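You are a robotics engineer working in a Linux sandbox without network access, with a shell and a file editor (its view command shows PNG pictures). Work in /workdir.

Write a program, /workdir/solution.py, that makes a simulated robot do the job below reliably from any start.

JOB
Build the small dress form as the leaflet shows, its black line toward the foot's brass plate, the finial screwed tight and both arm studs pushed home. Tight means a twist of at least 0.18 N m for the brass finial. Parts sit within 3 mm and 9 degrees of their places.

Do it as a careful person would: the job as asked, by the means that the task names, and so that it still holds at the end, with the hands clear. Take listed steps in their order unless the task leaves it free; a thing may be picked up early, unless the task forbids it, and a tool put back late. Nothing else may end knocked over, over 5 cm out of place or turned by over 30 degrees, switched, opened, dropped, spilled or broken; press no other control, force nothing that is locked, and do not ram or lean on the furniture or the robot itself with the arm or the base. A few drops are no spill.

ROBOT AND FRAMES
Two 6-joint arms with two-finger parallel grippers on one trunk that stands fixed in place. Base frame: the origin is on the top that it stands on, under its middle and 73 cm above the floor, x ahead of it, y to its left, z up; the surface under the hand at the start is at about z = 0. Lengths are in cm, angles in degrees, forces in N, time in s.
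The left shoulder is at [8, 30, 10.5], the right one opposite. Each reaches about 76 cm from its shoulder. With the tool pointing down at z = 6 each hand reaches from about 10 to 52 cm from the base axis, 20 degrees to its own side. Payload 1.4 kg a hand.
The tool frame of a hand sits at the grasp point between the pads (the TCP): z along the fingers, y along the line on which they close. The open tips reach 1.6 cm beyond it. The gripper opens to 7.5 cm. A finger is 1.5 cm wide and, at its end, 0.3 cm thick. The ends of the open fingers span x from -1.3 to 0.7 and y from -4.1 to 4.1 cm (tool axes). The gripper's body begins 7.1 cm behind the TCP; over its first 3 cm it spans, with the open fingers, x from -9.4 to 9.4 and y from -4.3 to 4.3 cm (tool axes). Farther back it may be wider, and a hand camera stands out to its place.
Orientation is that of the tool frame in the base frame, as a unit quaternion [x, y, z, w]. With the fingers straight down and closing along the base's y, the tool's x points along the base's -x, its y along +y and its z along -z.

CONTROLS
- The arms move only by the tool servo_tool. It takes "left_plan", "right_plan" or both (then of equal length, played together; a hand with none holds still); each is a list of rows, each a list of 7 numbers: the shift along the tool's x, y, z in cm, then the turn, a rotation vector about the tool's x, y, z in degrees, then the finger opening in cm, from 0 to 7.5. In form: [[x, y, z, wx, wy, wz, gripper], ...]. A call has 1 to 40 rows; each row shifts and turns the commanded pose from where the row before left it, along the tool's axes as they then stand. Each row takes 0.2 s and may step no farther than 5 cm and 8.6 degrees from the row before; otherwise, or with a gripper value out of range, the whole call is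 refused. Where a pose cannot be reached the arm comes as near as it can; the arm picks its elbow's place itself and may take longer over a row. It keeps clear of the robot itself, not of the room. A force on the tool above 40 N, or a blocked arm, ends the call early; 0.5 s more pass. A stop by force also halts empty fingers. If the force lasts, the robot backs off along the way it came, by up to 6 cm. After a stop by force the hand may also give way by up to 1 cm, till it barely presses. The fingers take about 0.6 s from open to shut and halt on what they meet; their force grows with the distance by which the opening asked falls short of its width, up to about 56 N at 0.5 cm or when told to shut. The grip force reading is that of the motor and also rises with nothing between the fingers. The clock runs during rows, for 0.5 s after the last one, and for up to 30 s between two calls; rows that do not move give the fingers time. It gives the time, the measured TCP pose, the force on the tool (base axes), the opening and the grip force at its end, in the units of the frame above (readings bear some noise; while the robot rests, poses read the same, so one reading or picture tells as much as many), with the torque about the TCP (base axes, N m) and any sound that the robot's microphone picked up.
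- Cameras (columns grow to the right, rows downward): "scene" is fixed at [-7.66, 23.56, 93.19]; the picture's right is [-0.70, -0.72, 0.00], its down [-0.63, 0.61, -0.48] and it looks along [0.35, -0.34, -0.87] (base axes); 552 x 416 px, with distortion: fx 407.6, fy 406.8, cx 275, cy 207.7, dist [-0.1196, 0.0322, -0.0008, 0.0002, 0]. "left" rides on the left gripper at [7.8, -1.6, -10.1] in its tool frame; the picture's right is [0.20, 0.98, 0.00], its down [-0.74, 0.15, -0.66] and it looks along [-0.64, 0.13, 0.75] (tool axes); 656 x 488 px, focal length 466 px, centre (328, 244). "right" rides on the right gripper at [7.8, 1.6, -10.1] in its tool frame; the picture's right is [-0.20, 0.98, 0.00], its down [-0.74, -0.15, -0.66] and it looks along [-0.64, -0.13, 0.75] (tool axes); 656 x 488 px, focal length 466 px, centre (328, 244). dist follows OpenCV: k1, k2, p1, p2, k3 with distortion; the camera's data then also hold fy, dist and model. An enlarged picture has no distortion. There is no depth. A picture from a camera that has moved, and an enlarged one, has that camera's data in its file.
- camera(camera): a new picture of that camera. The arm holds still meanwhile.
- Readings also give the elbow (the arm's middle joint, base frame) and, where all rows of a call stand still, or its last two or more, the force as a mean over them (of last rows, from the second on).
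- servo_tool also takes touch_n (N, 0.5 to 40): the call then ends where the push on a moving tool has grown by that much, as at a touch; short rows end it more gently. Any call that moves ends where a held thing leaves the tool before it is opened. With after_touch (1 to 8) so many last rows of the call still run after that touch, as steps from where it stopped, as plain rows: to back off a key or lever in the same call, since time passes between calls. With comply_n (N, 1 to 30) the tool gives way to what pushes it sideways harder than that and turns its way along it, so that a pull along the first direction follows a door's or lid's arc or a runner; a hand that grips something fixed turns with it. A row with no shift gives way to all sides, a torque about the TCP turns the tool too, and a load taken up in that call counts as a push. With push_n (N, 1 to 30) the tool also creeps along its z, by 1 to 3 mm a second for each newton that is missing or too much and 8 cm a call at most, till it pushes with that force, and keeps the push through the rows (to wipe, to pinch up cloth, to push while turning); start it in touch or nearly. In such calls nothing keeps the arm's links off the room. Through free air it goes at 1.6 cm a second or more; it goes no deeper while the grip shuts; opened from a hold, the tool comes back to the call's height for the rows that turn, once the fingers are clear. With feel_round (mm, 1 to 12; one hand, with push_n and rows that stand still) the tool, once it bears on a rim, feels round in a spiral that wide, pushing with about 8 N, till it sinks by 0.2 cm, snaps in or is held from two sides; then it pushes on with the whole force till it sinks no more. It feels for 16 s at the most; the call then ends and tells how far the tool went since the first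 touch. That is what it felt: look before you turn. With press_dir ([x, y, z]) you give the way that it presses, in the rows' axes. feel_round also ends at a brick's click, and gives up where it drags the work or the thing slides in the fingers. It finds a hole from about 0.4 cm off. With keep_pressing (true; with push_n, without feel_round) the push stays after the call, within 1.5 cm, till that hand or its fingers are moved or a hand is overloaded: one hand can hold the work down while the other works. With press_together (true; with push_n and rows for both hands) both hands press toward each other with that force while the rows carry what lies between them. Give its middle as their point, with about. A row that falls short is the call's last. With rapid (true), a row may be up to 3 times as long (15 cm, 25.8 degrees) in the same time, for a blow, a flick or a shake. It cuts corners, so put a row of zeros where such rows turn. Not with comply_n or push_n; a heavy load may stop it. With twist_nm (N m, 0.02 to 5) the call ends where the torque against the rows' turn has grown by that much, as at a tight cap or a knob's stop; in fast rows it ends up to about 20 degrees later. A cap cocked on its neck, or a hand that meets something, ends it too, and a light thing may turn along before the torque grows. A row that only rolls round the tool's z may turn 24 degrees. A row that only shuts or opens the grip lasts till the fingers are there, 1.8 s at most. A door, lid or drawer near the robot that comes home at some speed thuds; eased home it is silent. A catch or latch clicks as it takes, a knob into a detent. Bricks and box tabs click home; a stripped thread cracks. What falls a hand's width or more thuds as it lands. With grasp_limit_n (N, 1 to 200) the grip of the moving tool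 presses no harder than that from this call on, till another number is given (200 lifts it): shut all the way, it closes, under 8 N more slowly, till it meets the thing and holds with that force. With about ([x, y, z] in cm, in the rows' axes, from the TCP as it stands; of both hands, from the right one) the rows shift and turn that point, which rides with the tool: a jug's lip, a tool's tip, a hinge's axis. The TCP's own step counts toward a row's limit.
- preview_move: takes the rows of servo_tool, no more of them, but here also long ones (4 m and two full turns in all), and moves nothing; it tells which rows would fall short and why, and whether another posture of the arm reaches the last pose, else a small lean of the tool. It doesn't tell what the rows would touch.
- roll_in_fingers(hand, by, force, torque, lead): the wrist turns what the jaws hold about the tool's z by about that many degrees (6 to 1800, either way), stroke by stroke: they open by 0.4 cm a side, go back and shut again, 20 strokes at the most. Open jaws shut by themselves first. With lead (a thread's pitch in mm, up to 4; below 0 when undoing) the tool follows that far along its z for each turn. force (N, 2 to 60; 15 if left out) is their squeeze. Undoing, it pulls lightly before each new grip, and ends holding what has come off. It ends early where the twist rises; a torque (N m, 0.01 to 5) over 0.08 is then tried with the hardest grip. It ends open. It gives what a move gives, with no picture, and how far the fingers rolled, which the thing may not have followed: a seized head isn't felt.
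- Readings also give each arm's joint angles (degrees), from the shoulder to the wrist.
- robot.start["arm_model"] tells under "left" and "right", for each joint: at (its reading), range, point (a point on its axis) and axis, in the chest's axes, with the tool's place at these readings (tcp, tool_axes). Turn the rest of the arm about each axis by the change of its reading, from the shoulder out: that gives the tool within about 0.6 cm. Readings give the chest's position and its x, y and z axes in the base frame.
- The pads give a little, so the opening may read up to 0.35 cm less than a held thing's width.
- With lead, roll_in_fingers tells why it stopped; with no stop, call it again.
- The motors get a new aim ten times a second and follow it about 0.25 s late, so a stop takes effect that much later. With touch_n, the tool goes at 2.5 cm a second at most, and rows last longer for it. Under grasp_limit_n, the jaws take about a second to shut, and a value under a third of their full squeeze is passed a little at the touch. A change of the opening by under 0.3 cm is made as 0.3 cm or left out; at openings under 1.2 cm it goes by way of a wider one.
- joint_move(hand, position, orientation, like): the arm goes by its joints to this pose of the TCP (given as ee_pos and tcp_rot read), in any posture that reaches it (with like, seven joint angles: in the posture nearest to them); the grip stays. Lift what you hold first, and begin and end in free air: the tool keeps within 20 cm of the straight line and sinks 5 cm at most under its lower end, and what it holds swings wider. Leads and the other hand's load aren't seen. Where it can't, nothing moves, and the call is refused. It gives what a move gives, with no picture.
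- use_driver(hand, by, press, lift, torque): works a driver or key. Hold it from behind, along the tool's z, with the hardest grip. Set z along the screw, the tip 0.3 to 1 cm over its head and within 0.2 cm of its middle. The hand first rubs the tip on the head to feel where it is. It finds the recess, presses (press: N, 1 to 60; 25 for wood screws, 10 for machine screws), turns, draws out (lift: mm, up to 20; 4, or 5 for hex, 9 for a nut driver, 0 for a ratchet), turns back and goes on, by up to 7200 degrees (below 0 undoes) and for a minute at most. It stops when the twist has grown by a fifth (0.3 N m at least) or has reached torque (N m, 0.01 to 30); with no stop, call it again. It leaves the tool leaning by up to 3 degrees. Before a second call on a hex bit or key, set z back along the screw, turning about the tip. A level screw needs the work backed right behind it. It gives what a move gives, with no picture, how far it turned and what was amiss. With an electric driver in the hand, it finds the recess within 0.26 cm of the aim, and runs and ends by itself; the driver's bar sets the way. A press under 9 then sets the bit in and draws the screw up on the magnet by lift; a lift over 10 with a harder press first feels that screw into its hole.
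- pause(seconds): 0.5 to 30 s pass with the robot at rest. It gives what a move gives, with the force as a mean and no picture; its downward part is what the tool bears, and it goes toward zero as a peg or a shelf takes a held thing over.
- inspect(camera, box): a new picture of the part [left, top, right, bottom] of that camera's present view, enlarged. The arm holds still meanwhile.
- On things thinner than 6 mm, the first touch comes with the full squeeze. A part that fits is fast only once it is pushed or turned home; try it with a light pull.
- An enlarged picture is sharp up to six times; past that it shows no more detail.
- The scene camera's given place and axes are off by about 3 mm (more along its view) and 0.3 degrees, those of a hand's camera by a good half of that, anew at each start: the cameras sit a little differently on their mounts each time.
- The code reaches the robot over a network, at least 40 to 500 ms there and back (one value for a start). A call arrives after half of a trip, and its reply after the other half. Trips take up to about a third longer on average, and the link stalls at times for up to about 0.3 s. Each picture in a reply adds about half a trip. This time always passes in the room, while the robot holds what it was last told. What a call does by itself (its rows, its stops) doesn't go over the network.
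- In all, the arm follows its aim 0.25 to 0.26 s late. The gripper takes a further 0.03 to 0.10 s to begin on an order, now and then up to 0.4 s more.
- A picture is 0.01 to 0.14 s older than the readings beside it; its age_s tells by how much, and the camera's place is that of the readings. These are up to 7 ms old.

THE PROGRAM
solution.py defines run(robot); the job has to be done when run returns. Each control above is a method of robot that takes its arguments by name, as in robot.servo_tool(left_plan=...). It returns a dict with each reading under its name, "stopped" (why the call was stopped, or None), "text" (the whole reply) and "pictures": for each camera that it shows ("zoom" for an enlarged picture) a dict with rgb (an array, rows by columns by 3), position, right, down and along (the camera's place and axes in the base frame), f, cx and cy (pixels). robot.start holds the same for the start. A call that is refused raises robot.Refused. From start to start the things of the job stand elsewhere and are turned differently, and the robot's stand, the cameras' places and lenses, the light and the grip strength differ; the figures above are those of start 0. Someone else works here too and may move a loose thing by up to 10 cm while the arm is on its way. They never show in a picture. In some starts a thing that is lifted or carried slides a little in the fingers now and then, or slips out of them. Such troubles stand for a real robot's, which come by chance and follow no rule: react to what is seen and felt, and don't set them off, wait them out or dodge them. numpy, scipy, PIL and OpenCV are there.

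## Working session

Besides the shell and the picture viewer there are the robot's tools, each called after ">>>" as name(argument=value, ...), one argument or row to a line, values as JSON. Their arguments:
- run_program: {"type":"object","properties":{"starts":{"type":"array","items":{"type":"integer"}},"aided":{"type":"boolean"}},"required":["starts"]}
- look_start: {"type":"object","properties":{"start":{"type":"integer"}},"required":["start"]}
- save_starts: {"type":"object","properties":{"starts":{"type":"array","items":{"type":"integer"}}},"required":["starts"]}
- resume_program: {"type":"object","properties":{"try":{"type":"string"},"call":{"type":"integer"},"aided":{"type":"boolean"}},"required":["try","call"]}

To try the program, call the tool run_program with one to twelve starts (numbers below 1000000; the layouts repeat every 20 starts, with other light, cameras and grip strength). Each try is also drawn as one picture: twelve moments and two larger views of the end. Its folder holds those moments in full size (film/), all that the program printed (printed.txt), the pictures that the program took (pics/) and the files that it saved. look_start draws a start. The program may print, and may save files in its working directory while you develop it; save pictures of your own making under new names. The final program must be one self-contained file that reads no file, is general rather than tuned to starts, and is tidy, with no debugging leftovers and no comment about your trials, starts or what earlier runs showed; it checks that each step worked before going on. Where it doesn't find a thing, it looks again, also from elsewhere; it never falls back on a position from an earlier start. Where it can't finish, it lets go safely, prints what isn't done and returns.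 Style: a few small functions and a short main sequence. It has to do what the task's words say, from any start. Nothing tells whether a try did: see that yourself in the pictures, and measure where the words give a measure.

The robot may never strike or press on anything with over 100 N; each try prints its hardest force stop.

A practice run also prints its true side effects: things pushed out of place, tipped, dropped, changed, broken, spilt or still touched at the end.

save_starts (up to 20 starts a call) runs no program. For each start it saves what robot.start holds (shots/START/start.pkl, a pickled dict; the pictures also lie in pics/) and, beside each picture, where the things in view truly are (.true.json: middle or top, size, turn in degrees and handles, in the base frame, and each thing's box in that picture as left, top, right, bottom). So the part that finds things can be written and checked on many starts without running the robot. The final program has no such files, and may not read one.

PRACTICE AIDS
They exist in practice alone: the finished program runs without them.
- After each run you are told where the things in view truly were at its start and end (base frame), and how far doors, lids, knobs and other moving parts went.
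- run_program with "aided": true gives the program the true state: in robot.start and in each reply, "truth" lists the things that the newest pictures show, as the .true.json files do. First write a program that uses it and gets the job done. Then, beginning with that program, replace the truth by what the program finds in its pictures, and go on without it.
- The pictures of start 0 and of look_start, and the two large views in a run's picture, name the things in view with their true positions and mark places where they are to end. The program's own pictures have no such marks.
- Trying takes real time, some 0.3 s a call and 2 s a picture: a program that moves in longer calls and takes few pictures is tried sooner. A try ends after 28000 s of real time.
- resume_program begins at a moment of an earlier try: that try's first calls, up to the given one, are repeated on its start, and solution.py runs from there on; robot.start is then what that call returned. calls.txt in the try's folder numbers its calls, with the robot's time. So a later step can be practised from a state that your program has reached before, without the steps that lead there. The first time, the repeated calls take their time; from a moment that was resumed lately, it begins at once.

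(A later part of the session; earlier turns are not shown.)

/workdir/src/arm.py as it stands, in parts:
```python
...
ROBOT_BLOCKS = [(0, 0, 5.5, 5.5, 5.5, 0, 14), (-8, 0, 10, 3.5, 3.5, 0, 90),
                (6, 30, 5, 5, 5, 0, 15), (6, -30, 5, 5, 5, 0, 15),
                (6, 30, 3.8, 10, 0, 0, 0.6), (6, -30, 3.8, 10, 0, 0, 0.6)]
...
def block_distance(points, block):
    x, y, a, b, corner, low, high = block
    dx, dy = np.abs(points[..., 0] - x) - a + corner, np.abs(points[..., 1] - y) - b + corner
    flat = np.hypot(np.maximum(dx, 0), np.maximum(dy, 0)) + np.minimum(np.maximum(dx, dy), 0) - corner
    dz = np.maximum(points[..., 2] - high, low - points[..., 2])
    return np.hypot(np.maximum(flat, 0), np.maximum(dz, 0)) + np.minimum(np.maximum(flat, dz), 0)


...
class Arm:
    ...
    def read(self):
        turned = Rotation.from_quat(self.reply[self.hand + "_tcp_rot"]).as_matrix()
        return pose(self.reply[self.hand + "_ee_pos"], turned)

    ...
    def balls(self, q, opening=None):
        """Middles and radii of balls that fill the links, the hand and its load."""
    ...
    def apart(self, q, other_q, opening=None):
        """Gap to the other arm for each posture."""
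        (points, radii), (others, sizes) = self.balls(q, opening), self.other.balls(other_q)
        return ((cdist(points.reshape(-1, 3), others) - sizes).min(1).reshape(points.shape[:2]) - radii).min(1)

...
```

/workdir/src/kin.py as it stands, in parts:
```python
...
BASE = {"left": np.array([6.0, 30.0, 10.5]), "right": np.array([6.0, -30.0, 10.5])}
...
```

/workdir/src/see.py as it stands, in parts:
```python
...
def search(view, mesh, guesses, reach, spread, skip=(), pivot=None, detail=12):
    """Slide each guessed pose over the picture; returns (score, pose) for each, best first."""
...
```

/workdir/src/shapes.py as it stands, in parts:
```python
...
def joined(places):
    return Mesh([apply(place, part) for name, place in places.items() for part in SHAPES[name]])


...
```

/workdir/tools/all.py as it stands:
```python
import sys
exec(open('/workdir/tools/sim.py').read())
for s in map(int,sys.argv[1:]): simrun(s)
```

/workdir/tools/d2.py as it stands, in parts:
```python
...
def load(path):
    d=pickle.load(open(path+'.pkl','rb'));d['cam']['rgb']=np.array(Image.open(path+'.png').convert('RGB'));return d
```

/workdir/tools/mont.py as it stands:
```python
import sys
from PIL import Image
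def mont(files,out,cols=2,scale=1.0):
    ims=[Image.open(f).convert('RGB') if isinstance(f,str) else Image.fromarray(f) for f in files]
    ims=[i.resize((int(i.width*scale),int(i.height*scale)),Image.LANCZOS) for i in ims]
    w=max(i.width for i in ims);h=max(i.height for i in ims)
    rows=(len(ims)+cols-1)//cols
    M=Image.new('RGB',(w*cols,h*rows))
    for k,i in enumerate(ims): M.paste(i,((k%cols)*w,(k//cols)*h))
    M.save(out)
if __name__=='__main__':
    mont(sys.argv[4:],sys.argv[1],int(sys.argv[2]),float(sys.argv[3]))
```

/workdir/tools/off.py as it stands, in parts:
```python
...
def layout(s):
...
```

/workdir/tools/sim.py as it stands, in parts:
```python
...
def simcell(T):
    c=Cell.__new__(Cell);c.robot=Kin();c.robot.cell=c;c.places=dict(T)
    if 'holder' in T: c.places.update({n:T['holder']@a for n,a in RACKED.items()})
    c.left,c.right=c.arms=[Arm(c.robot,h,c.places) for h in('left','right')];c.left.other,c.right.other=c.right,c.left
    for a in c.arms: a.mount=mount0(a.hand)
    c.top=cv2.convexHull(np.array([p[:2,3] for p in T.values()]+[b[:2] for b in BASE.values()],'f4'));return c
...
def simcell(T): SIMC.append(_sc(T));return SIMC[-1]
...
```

>>> run_program(
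  starts=[5],
  aided=true,
)

```text
start 5: the program ran to its end; ended at 199 s after 561 calls; force stops 0; side effects: none; picture: runs/044_start5/film.png
truly, at the start (base frame, cm): black foot middle [24.7, 0.1, 1.7], turned 162.0 degrees; column middle [36.3, -17.1, 13.5], turned -80.0 degrees; turned stem middle [29.0, -31.7, 1.9], turned -159.0 degrees; hem plate middle [32.5, 20.7, 0.4], turned 53.0 degrees; hip section middle [47.5, 38.6, 1.8], turned -56.0 degrees; waist section middle [43.4, -29.4, 1.6], turned -1.0 degrees; rib section middle [16.2, 14.5, 1.0], turned 43.0 degrees; bust section middle [44.4, 25.3, 1.3], turned -170.0 degrees; shoulder section middle [23.8, 35.7, 1.7], turned 167.0 degrees; neck section middle [10.3, -0.6, 0.9], turned 43.0 degrees; neck plate middle [25.9, -41.4, 0.4], turned 64.0 degrees; arm stud middle [29.2, -16.4, 4.0], turned 99.0 degrees; brass finial middle [39.6, -39.4, 1.4], turned 172.0 degrees; parts holder middle [33.3, -17.6, 2.5], turned -80.0 degrees; dress form leaflet middle [63.1, 1.9, 13.3], turned -93.0 degrees
truly, at the end (base frame, cm): black foot middle [24.7, 0.1, 1.7], turned 162.0 degrees; column middle [36.3, -17.1, 13.5], turned -80.0 degrees; hem plate middle [32.5, 20.7, 0.4], turned 53.0 degrees; hip section middle [47.5, 38.6, 1.8], turned -56.0 degrees; waist section middle [43.4, -29.4, 1.6], turned -1.0 degrees; rib section middle [16.2, 14.5, 1.0], turned 43.0 degrees; bust section middle [44.4, 25.3, 1.3], turned -170.0 degrees; shoulder section middle [23.8, 35.7, 1.7], turned 167.0 degrees; neck section middle [10.3, -0.6, 0.9], turned 43.0 degrees; neck plate middle [25.9, -41.4, 0.4], turned 64.0 degrees; arm stud middle [29.2, -16.4, 4.0], turned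 99.0 degrees; brass finial middle [39.6, -39.4, 1.4], turned 172.0 degrees; parts holder middle [33.3, -17.6, 2.5], turned -80.0 degrees
```

```bash
cd /workdir; cat > /tmp/t.py <<'E'
exec(open('/workdir/tools/sim.py').read())
import re,collections
c=simcell(layout(5));a=c.left
D=pickle.load(open('runs/044_start5/prev.pkl','rb'))
print(collections.Counter((d[0],re.sub(r'[\d\.\-]+,? ?','',d[3])[:90]) for d in D))
B=collections.defaultdict(list)
for tag,Q,qr,t in D:
    m=re.search(r'row (\d+)',t)
    if not m or 'REF' in t: continue
    k=int(m.group(1))-1;q=Q[k:k+1];p,r=a.balls(q,7.5);p=p[0]
    own=np.linalg.norm(p[11:,None]-p[None,:4],axis=-1)-r[11:,None]-r[:4]
    b=np.array([block_distance(p[4:],bl)-r[4:] for bl in ROBOT_BLOCKS])
    i={'base':2,'trunk':0,'mast':1}.get(tag,2)
    B[tag].append((*b.min(1)[[0,1,2,4]],own.min(),a.apart(q,qr,7.5)[0],b[i].argmin()+4,*p[b[i].argmin()+4]))
for tag,v in B.items():
    v=np.array(v);col={'base':2,'trunk':0,'mast':1,'upper':4,'other':5}[tag];print(tag,len(v),np.percentile(v[:,col],[0,10,50,75,90,100]));print(v[np.argsort(-v[:,:6].min(1))[:7]])
E
timeout 100 python3 -u /tmp/t.py
```

```text
Counter({('base', "left hand would fall short: row (row : the arm would meet the robot's body; short by cm an"): 151, ('other', 'left hand would fall short: row (row : the arm would meet the other arm; short by cm and d'): 88, ('base', 'every row is in reach'): 69, ('other', 'every row is in reach'): 62, ('upper', "left hand would fall short: row (row : the arm would meet the robot's body; short by cm an"): 58, ('mast', 'every row is in reach'): 37, ('trunk', "left hand would fall short: row (row : the arm would meet the robot's body; short by cm an"): 30, ('trunk', 'every row is in reach'): 24, ('mast', 'left hand would fall short: row (row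 : the arm would meet the other arm; short by cm and d'): 9, ('trunk', 'left hand would fall short: row (row : the arm would meet the other arm; short by cm and d'): 6, ('mast', "left hand would fall short: row (row : the arm would meet the robot's body; short by cm an"): 4, ('upper', 'every row is in reach'): 2})
base 151 [-1.66 -0.83  0.3   1.1   1.99  5.95]
[[ 5.22  7.86  5.29  5.1   5.76 27.3  32.    7.51 18.41 12.51]
 [ 3.23  6.27  5.95  4.37  3.22 29.09 11.    5.32 18.47  5.33]
 [ 3.75  6.15  2.61  3.34  2.99 31.72 22.    7.4  21.   12.1 ]
 [ 9.77 12.49  2.5   2.82  4.35 35.96 24.   13.39 24.86  4.94]
 [31.16 32.36  2.97  4.42  2.2  48.24 32.    3.83 39.12 10.37]
 [32.55 31.38  3.56  3.86  2.19 47.26 36.    5.06 40.02 11.46]
 [ 4.37  6.63  1.99  3.61  5.54 30.92 36.    4.45 21.65 10.11]]
trunk 36 [-3.97 -2.85 -0.62  0.17  5.02  8.95]
[[ 7.5   5.2  21.16 27.88 27.77  3.75  7.   15.03 -5.99 22.25]
 [ 6.01  2.93 19.88 27.49 27.79  3.71  8.   11.69 -4.37 23.77]
 [ 6.86  2.82 20.73 28.98 26.46  2.05  8.   12.17 -7.49 23.39]
 [ 4.03  3.61 21.89 25.77 12.89  1.89 54.   10.06 -5.23 11.71]
 [ 1.64  4.52 19.48 24.15 27.04  3.87 54.    4.76 -7.57  6.7 ]
 [-0.2   2.98  6.33  3.2   5.96 21.12 35.    5.09  4.51  3.17]
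 [-0.22  2.79  1.24  5.89  0.03 27.04 35.    4.15  5.36 13.67]]
mast 13 [-4.3  -3.51  0.54  2.07  3.64  4.1 ]
[[11.94  2.07 21.76 29.75 22.27  3.55  4.    9.5   3.57 32.35]
 [ 8.28  0.54 21.74 34.42 21.66  1.52  7.    8.41 -1.6  39.55]
 [14.56  4.1  21.59 32.89 25.21  0.05  6.   12.09  0.56 35.58]
 [ 8.94  1.42 21.71 33.6  22.12 -0.46  6.    9.34  1.31 38.34]
 [14.81  0.56 21.58 31.16 25.71 -1.68  5.    8.53  0.86 34.81]
 [14.31  2.17 21.64 30.72 27.82 -1.69  5.   10.17  0.19 33.77]
 [ 5.43  0.09 22.29 27.55 24.91 -1.8   4.    8.08 -0.46 27.19]]
upper 58 [-1.21 -0.54  0.86  2.35  2.79  6.26]
[[30.53 27.69  4.58  2.48  4.37 44.35 18.    7.56 40.87 11.73]
 [34.22 34.65  5.6   1.54  6.26 49.9  11.    4.56 41.11  5.73]
 [26.99 20.58  1.41  5.24  2.41 38.72 32.   13.66 31.51 12.43]
 [22.14 18.16  1.38  6.82  2.9  36.72 18.   12.64 34.06 12.51]
 [30.55 22.63  1.34  5.45  2.45 39.31 34.    9.39 36.95 11.69]
 [31.06 29.34  1.34  3.85  3.14 46.21 25.    9.7  35.87  6.33]
 [17.24 19.96  1.3   2.56  2.89 44.08 25.   12.89 29.64  1.25]]
other 88 [-4.01 -3.   -1.92 -1.31 -0.6   2.34]
[[ 6.47  4.85 22.52 26.35 26.22  2.34  4.   12.82 -0.93 25.08]
 [23.98 15.82 21.4  33.36 27.54  0.09  4.   17.49 16.74 39.35]
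 [31.85  5.35 22.59 36.99 26.36  0.08  4.    6.31 28.62 43.59]
 [28.32 11.48 21.9  36.3  27.8  -0.31  4.    6.2  29.64 42.9 ]
 [14.52  9.91 21.36 28.47 21.63 -0.4   5.    8.77 25.21 42.36]
 [28.13 11.67 22.14 36.27 26.06 -0.43  4.   10.31 22.2  42.87]
 [13.06 14.06 17.33 21.21 14.9  -0.53 54.   16.97  9.14 19.57]]
```

```bash
cd /workdir && cat > /tmp/t.py <<'E'
exec(open('/workdir/tools/sim.py').read())
import re
from scipy.optimize import minimize
c=simcell(layout(5));a=c.left
D=pickle.load(open('runs/044_start5/prev.pkl','rb'));bad=[];good=[]
for tag,Q,qr,t in D:
    m=re.search(r'row (\d+)',t)
    if tag not in('base','upper'): continue
    if m: k=int(m.group(1))-1;bad.append(Q[k]);good.append(Q[k-1])
    else: good.append(Q[-1])
pb,r=a.balls(np.array(bad),7.5);pg,_=a.balls(np.array(good),7.5)
def room(x,p):
    b=[(6+x[0],30,x[1],x[1],x[1],0,x[2]),(6+x[7],30,x[3],x[4],2,0,x[5])]
    own=(np.linalg.norm(p[:,11:,None]-p[:,None,:4],axis=-1)-r[11:,None]-r[:4]).min((1,2))-x[6]
    return np.min([(block_distance(p[:,4:],k)-r[4:]).min(1) for k in b]+[own],0)
f=lambda x:12*room(x,pb).clip(0).sum()+(-room(x,pg)).clip(0).sum()
for x0 in([0,6,15,4,10,6,1,0],[0,7,15,5,11,3,1,0]):
    x=minimize(f,x0,method='Powell').x;print(x,f(x),np.percentile(room(x,pb),[50,90,97,100]),np.percentile(room(x,pg),[3,10,50]))
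x=[0,6.8,15,5,11.5,7,2,0];print(np.percentile(room(x,pb),[50,90,97,100]),np.percentile(room(x,pg),[3,10,50]))
for s in range(20):
    T=layout(s);print(s,[(n,(P[:2,3]-BASE['left' if P[1,3]>0 else 'right'][:2]).round(0).tolist()) for n,P in T.items() if min(np.hypot(*(P[:2,3]-b[:2])) for b in BASE.values())<15.5 or np.hypot(*P[:2,3])<12],end=' ')
E
timeout 400 python3 -u /tmp/t.py
```

```text
[ 0.43  5.96 14.11  4.62 10.93  6.15  0.34 -1.06] 167.725654171038 [-0.61 -0.    0.09  0.5 ] [-2.06 -1.44 -0.33]
[-0.06  6.37 13.28  6.05 11.22  5.57  0.47 -2.5 ] 170.92652989709683 [-0.66 -0.01  0.13  0.71] [-1.93 -1.3  -0.29]
[-1.82 -0.98 -0.6  -0.36] [-2.85 -2.42 -1.51]
0 [] 1 [('finial', [12.0, 10.0])] 2 [] 3 [('stem', [4.0, 28.0]), ('hem plate', [10.0, -8.0]), ('bust', [7.0, 13.0])] 4 [('neck plate', [7.0, -7.0])] 5 [('neck', [4.0, 29.0])] 6 [('bust', [12.0, -7.0])] 7 [('hem plate', [-2.0, -15.0]), ('waist', [13.0, 1.0])] 8 [('bust', [8.0, -13.0])] 9 [('neck', [13.0, 6.0]), ('neck plate', [10.0, -8.0])] 10 [('stem', [3.0, -25.0])] 11 [('rib', [14.0, 6.0])] 12 [] 13 [('bust', [12.0, 3.0])] 14 [('rib', [8.0, -9.0])] 15 [] 16 [('hip', [9.0, 12.0])] 17 [] 18 [('waist', [11.0, 4.0])] 19 [('rib', [10.0, -10.0])] 
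```

```bash
cd /workdir
python3 tools/mont.py /tmp/m.png 3 0.7 runs/043_start1/f{175,186,187,188,190,173}.jpg
```

```text
(no output)
```

View /tmp/m.png

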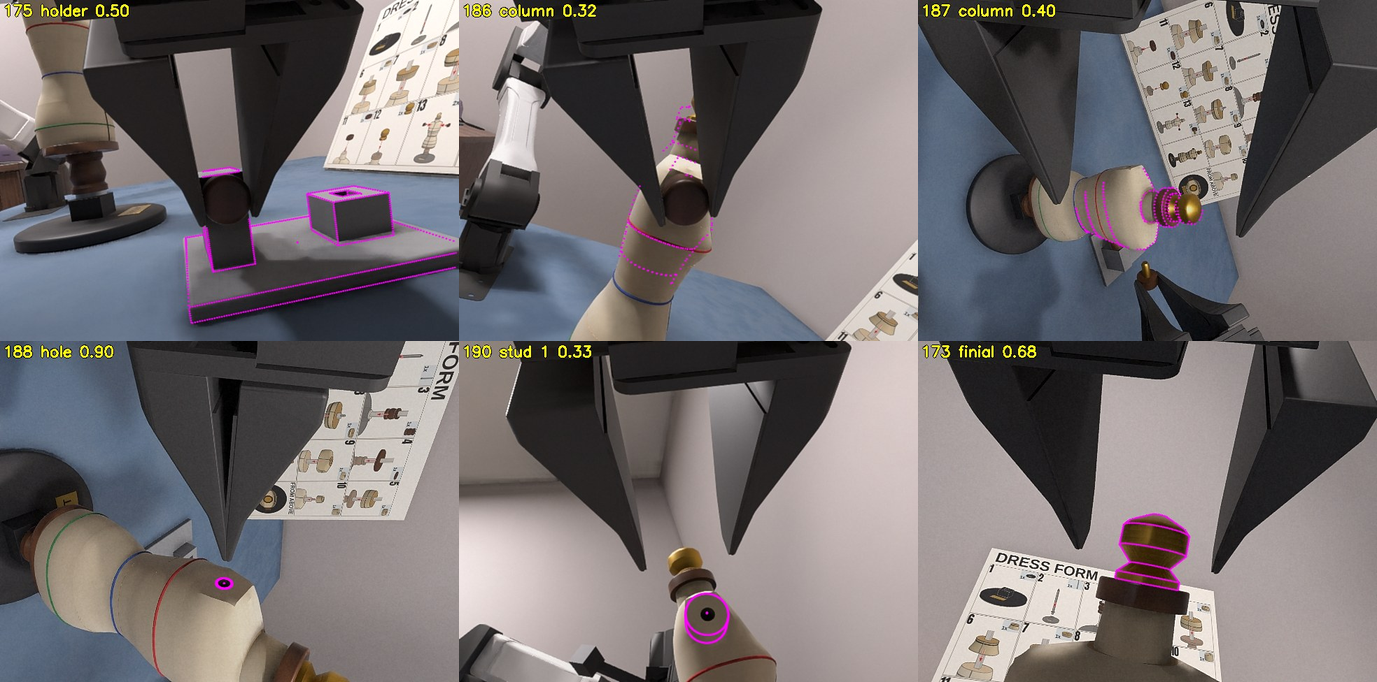

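```bash
cd /workdir
sed -n 80,100p runs/043_start5/log.txt | grep -v settle | cut -c1-150; grep -h "drawn\|holder" runs/043_start3/log.txt | cut -c1-120; grep -h "joined\|seated" runs/043_start{3,5}/log.txt | cut -c1-100; python3 tools/mont.py /tmp/m.png 3 0.7 runs/043_start5/f00{5,6,7}.jpg; cat tools/ed.py; grep -n "company\|upright(" src/{calib,hand,job,main,plan,stud,world}.py | cut -c1-140
```

```text
hold 2 foot 0.73 0.64 3.00 [-0.08  0.03 -0.06] [0.06 0.78 0.18]
locate 3 foot 0.67 0.74 [-0.19 -0.11  0.18] [-0.31  0.67  0.48]
CK 02 176 321.80
locate 4 holder 0.58 0.53 [ 0.12 -0.13 -0.13] [-0.11  0.59  0.39]
locate 5 holder 0.64 0.50 [-0.04  0.01  0.05] [-0.18  0.29 -0.13]
at [-0.03 -0.07 -0.07] [ 0.08  0.16 -0.15] [-0.13  0.47 -0.46 -1.14 -0.27 -0.43]
shut column 1.33
locate 6 holder 0.75 0.29 [ 0.73  0.25 -0.05] [-0.07  0.97  0.14]
drawn 1.85 [ 34.84 -17.17  -0.13]
locate 7 holder 0.00 0.00 [0. 0. 0.] [ 0.  0. -0.]
TROUBLE 1 203 357.20 the holder is not where it was < set_column fetch take draw_out locate
seen holder 0.68 [ 34.69 -16.92  -0.16]
found again holder [ 34.69 -16.92   0.  ]
join right column [[-1, -1], [1, -1], [-1, 1], [1, 1]] 48.09
vantage left foot 3.22 [ -2.88  20.83 119.85  61.68  71.41 -60.52]
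  tri 8 column 0.72 0.32 [ 0.15  0.06 -0.2  -0.15  1.07 -1.43]
  tri 9 column 0.56 0.22 [-0.27 -0.42 -0.19 -1.86  0.75 -0.49]
  tri 10 foot 0.00 0.00 [0. 0. 0. 0. 0. 0.]
seen holder 0.58 [44.96 -5.95  0.01]
locate 7 holder 0.58 0.63 [-0.02 -0.23  0.03] [-0.13  0.25 -0.14]
locate 8 holder 0.58 0.61 [0.25 0.19 0.06] [-0.07  0.21  0.31]
locate 9 holder 0.60 0.46 [ 0.56 -0.76  0.1 ] [-0.95 -0.75 -1.86]
drawn 0.80 [45.75 -6.75  0.19]
locate 10 holder 0.74 0.22 [-0.05  0.17 -0.04] [-0.74  0.24 -0.15]
drawn 3.11 [45.7  -6.59  0.15]
joined column 0
seated 16 column 0.56 [0.09 0.05 0.08]
joined stem 0
seated 23 stem 0.60 [0.2  0.33 0.01]
joined column 0
seated 12 column 0.75 [ 0.4   0.06 -0.49]
joined stem 0
seated 19 stem 0.64 [ 0.14  0.33 -0.15]
joined hem plate 0
seated 29 hem plate 0.68 [ 0.12  0.08 -0.09]
joined hip 0
seated 40 hip 0.81 [ 0.06  0.29 -0.11]
joined waist 1
seated 55 waist 0.63 [ 0.21  0.24 -0.19]
joined rib 0
seated 66 rib 0.65 [ 0.23  0.14 -0.1 ]
joined bust 0
seated 74 bust 0.59 [ 0.2   0.23 -0.04]
def sub(f,a,b):
    f='/workdir/src/'+f+'.py';s=open(f).read();assert a in s,(f,a);open(f,'w').write(s.replace(a,b))
def cut(f,a,b,new=''):
    f='/workdir/src/'+f+'.py';s=open(f).read();i=s.index(a);j=s.index(b,i+1) if b else len(s);open(f,'w').write(s[:i]+new+s[j:])
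src/hand.py:35:    view, group = arm.look(), company(arm.places, name)
src/hand.py:123:    if "holder" in company(arm.places, name):
src/hand.py:146:    let_go(arm, grip.opening, upright((arm.tool @ arm.hold)[:3, 3], heading_of(arm.tool @ arm.hold)))
src/hand.py:165:        if not behind_things(arm.places, cameras[k, :3, 3], point[None], company(arm.places, name))[0]:
src/hand.py:232:    return {name: places[name] for name in list(company(places, "foot"))[1:] or ["foot"]}
src/main.py:53:        site = upright((x, y, 0), heading + 180 * (abs(wrap(heading - heading_of(foot))) > 90))
src/main.py:174:            cell.places[arm.held] = upright(load[:3, 3], heading_of(load))
src/plan.py:53:    return upright(spots, RANDOM.uniform(0, 360, len(spots)))
```

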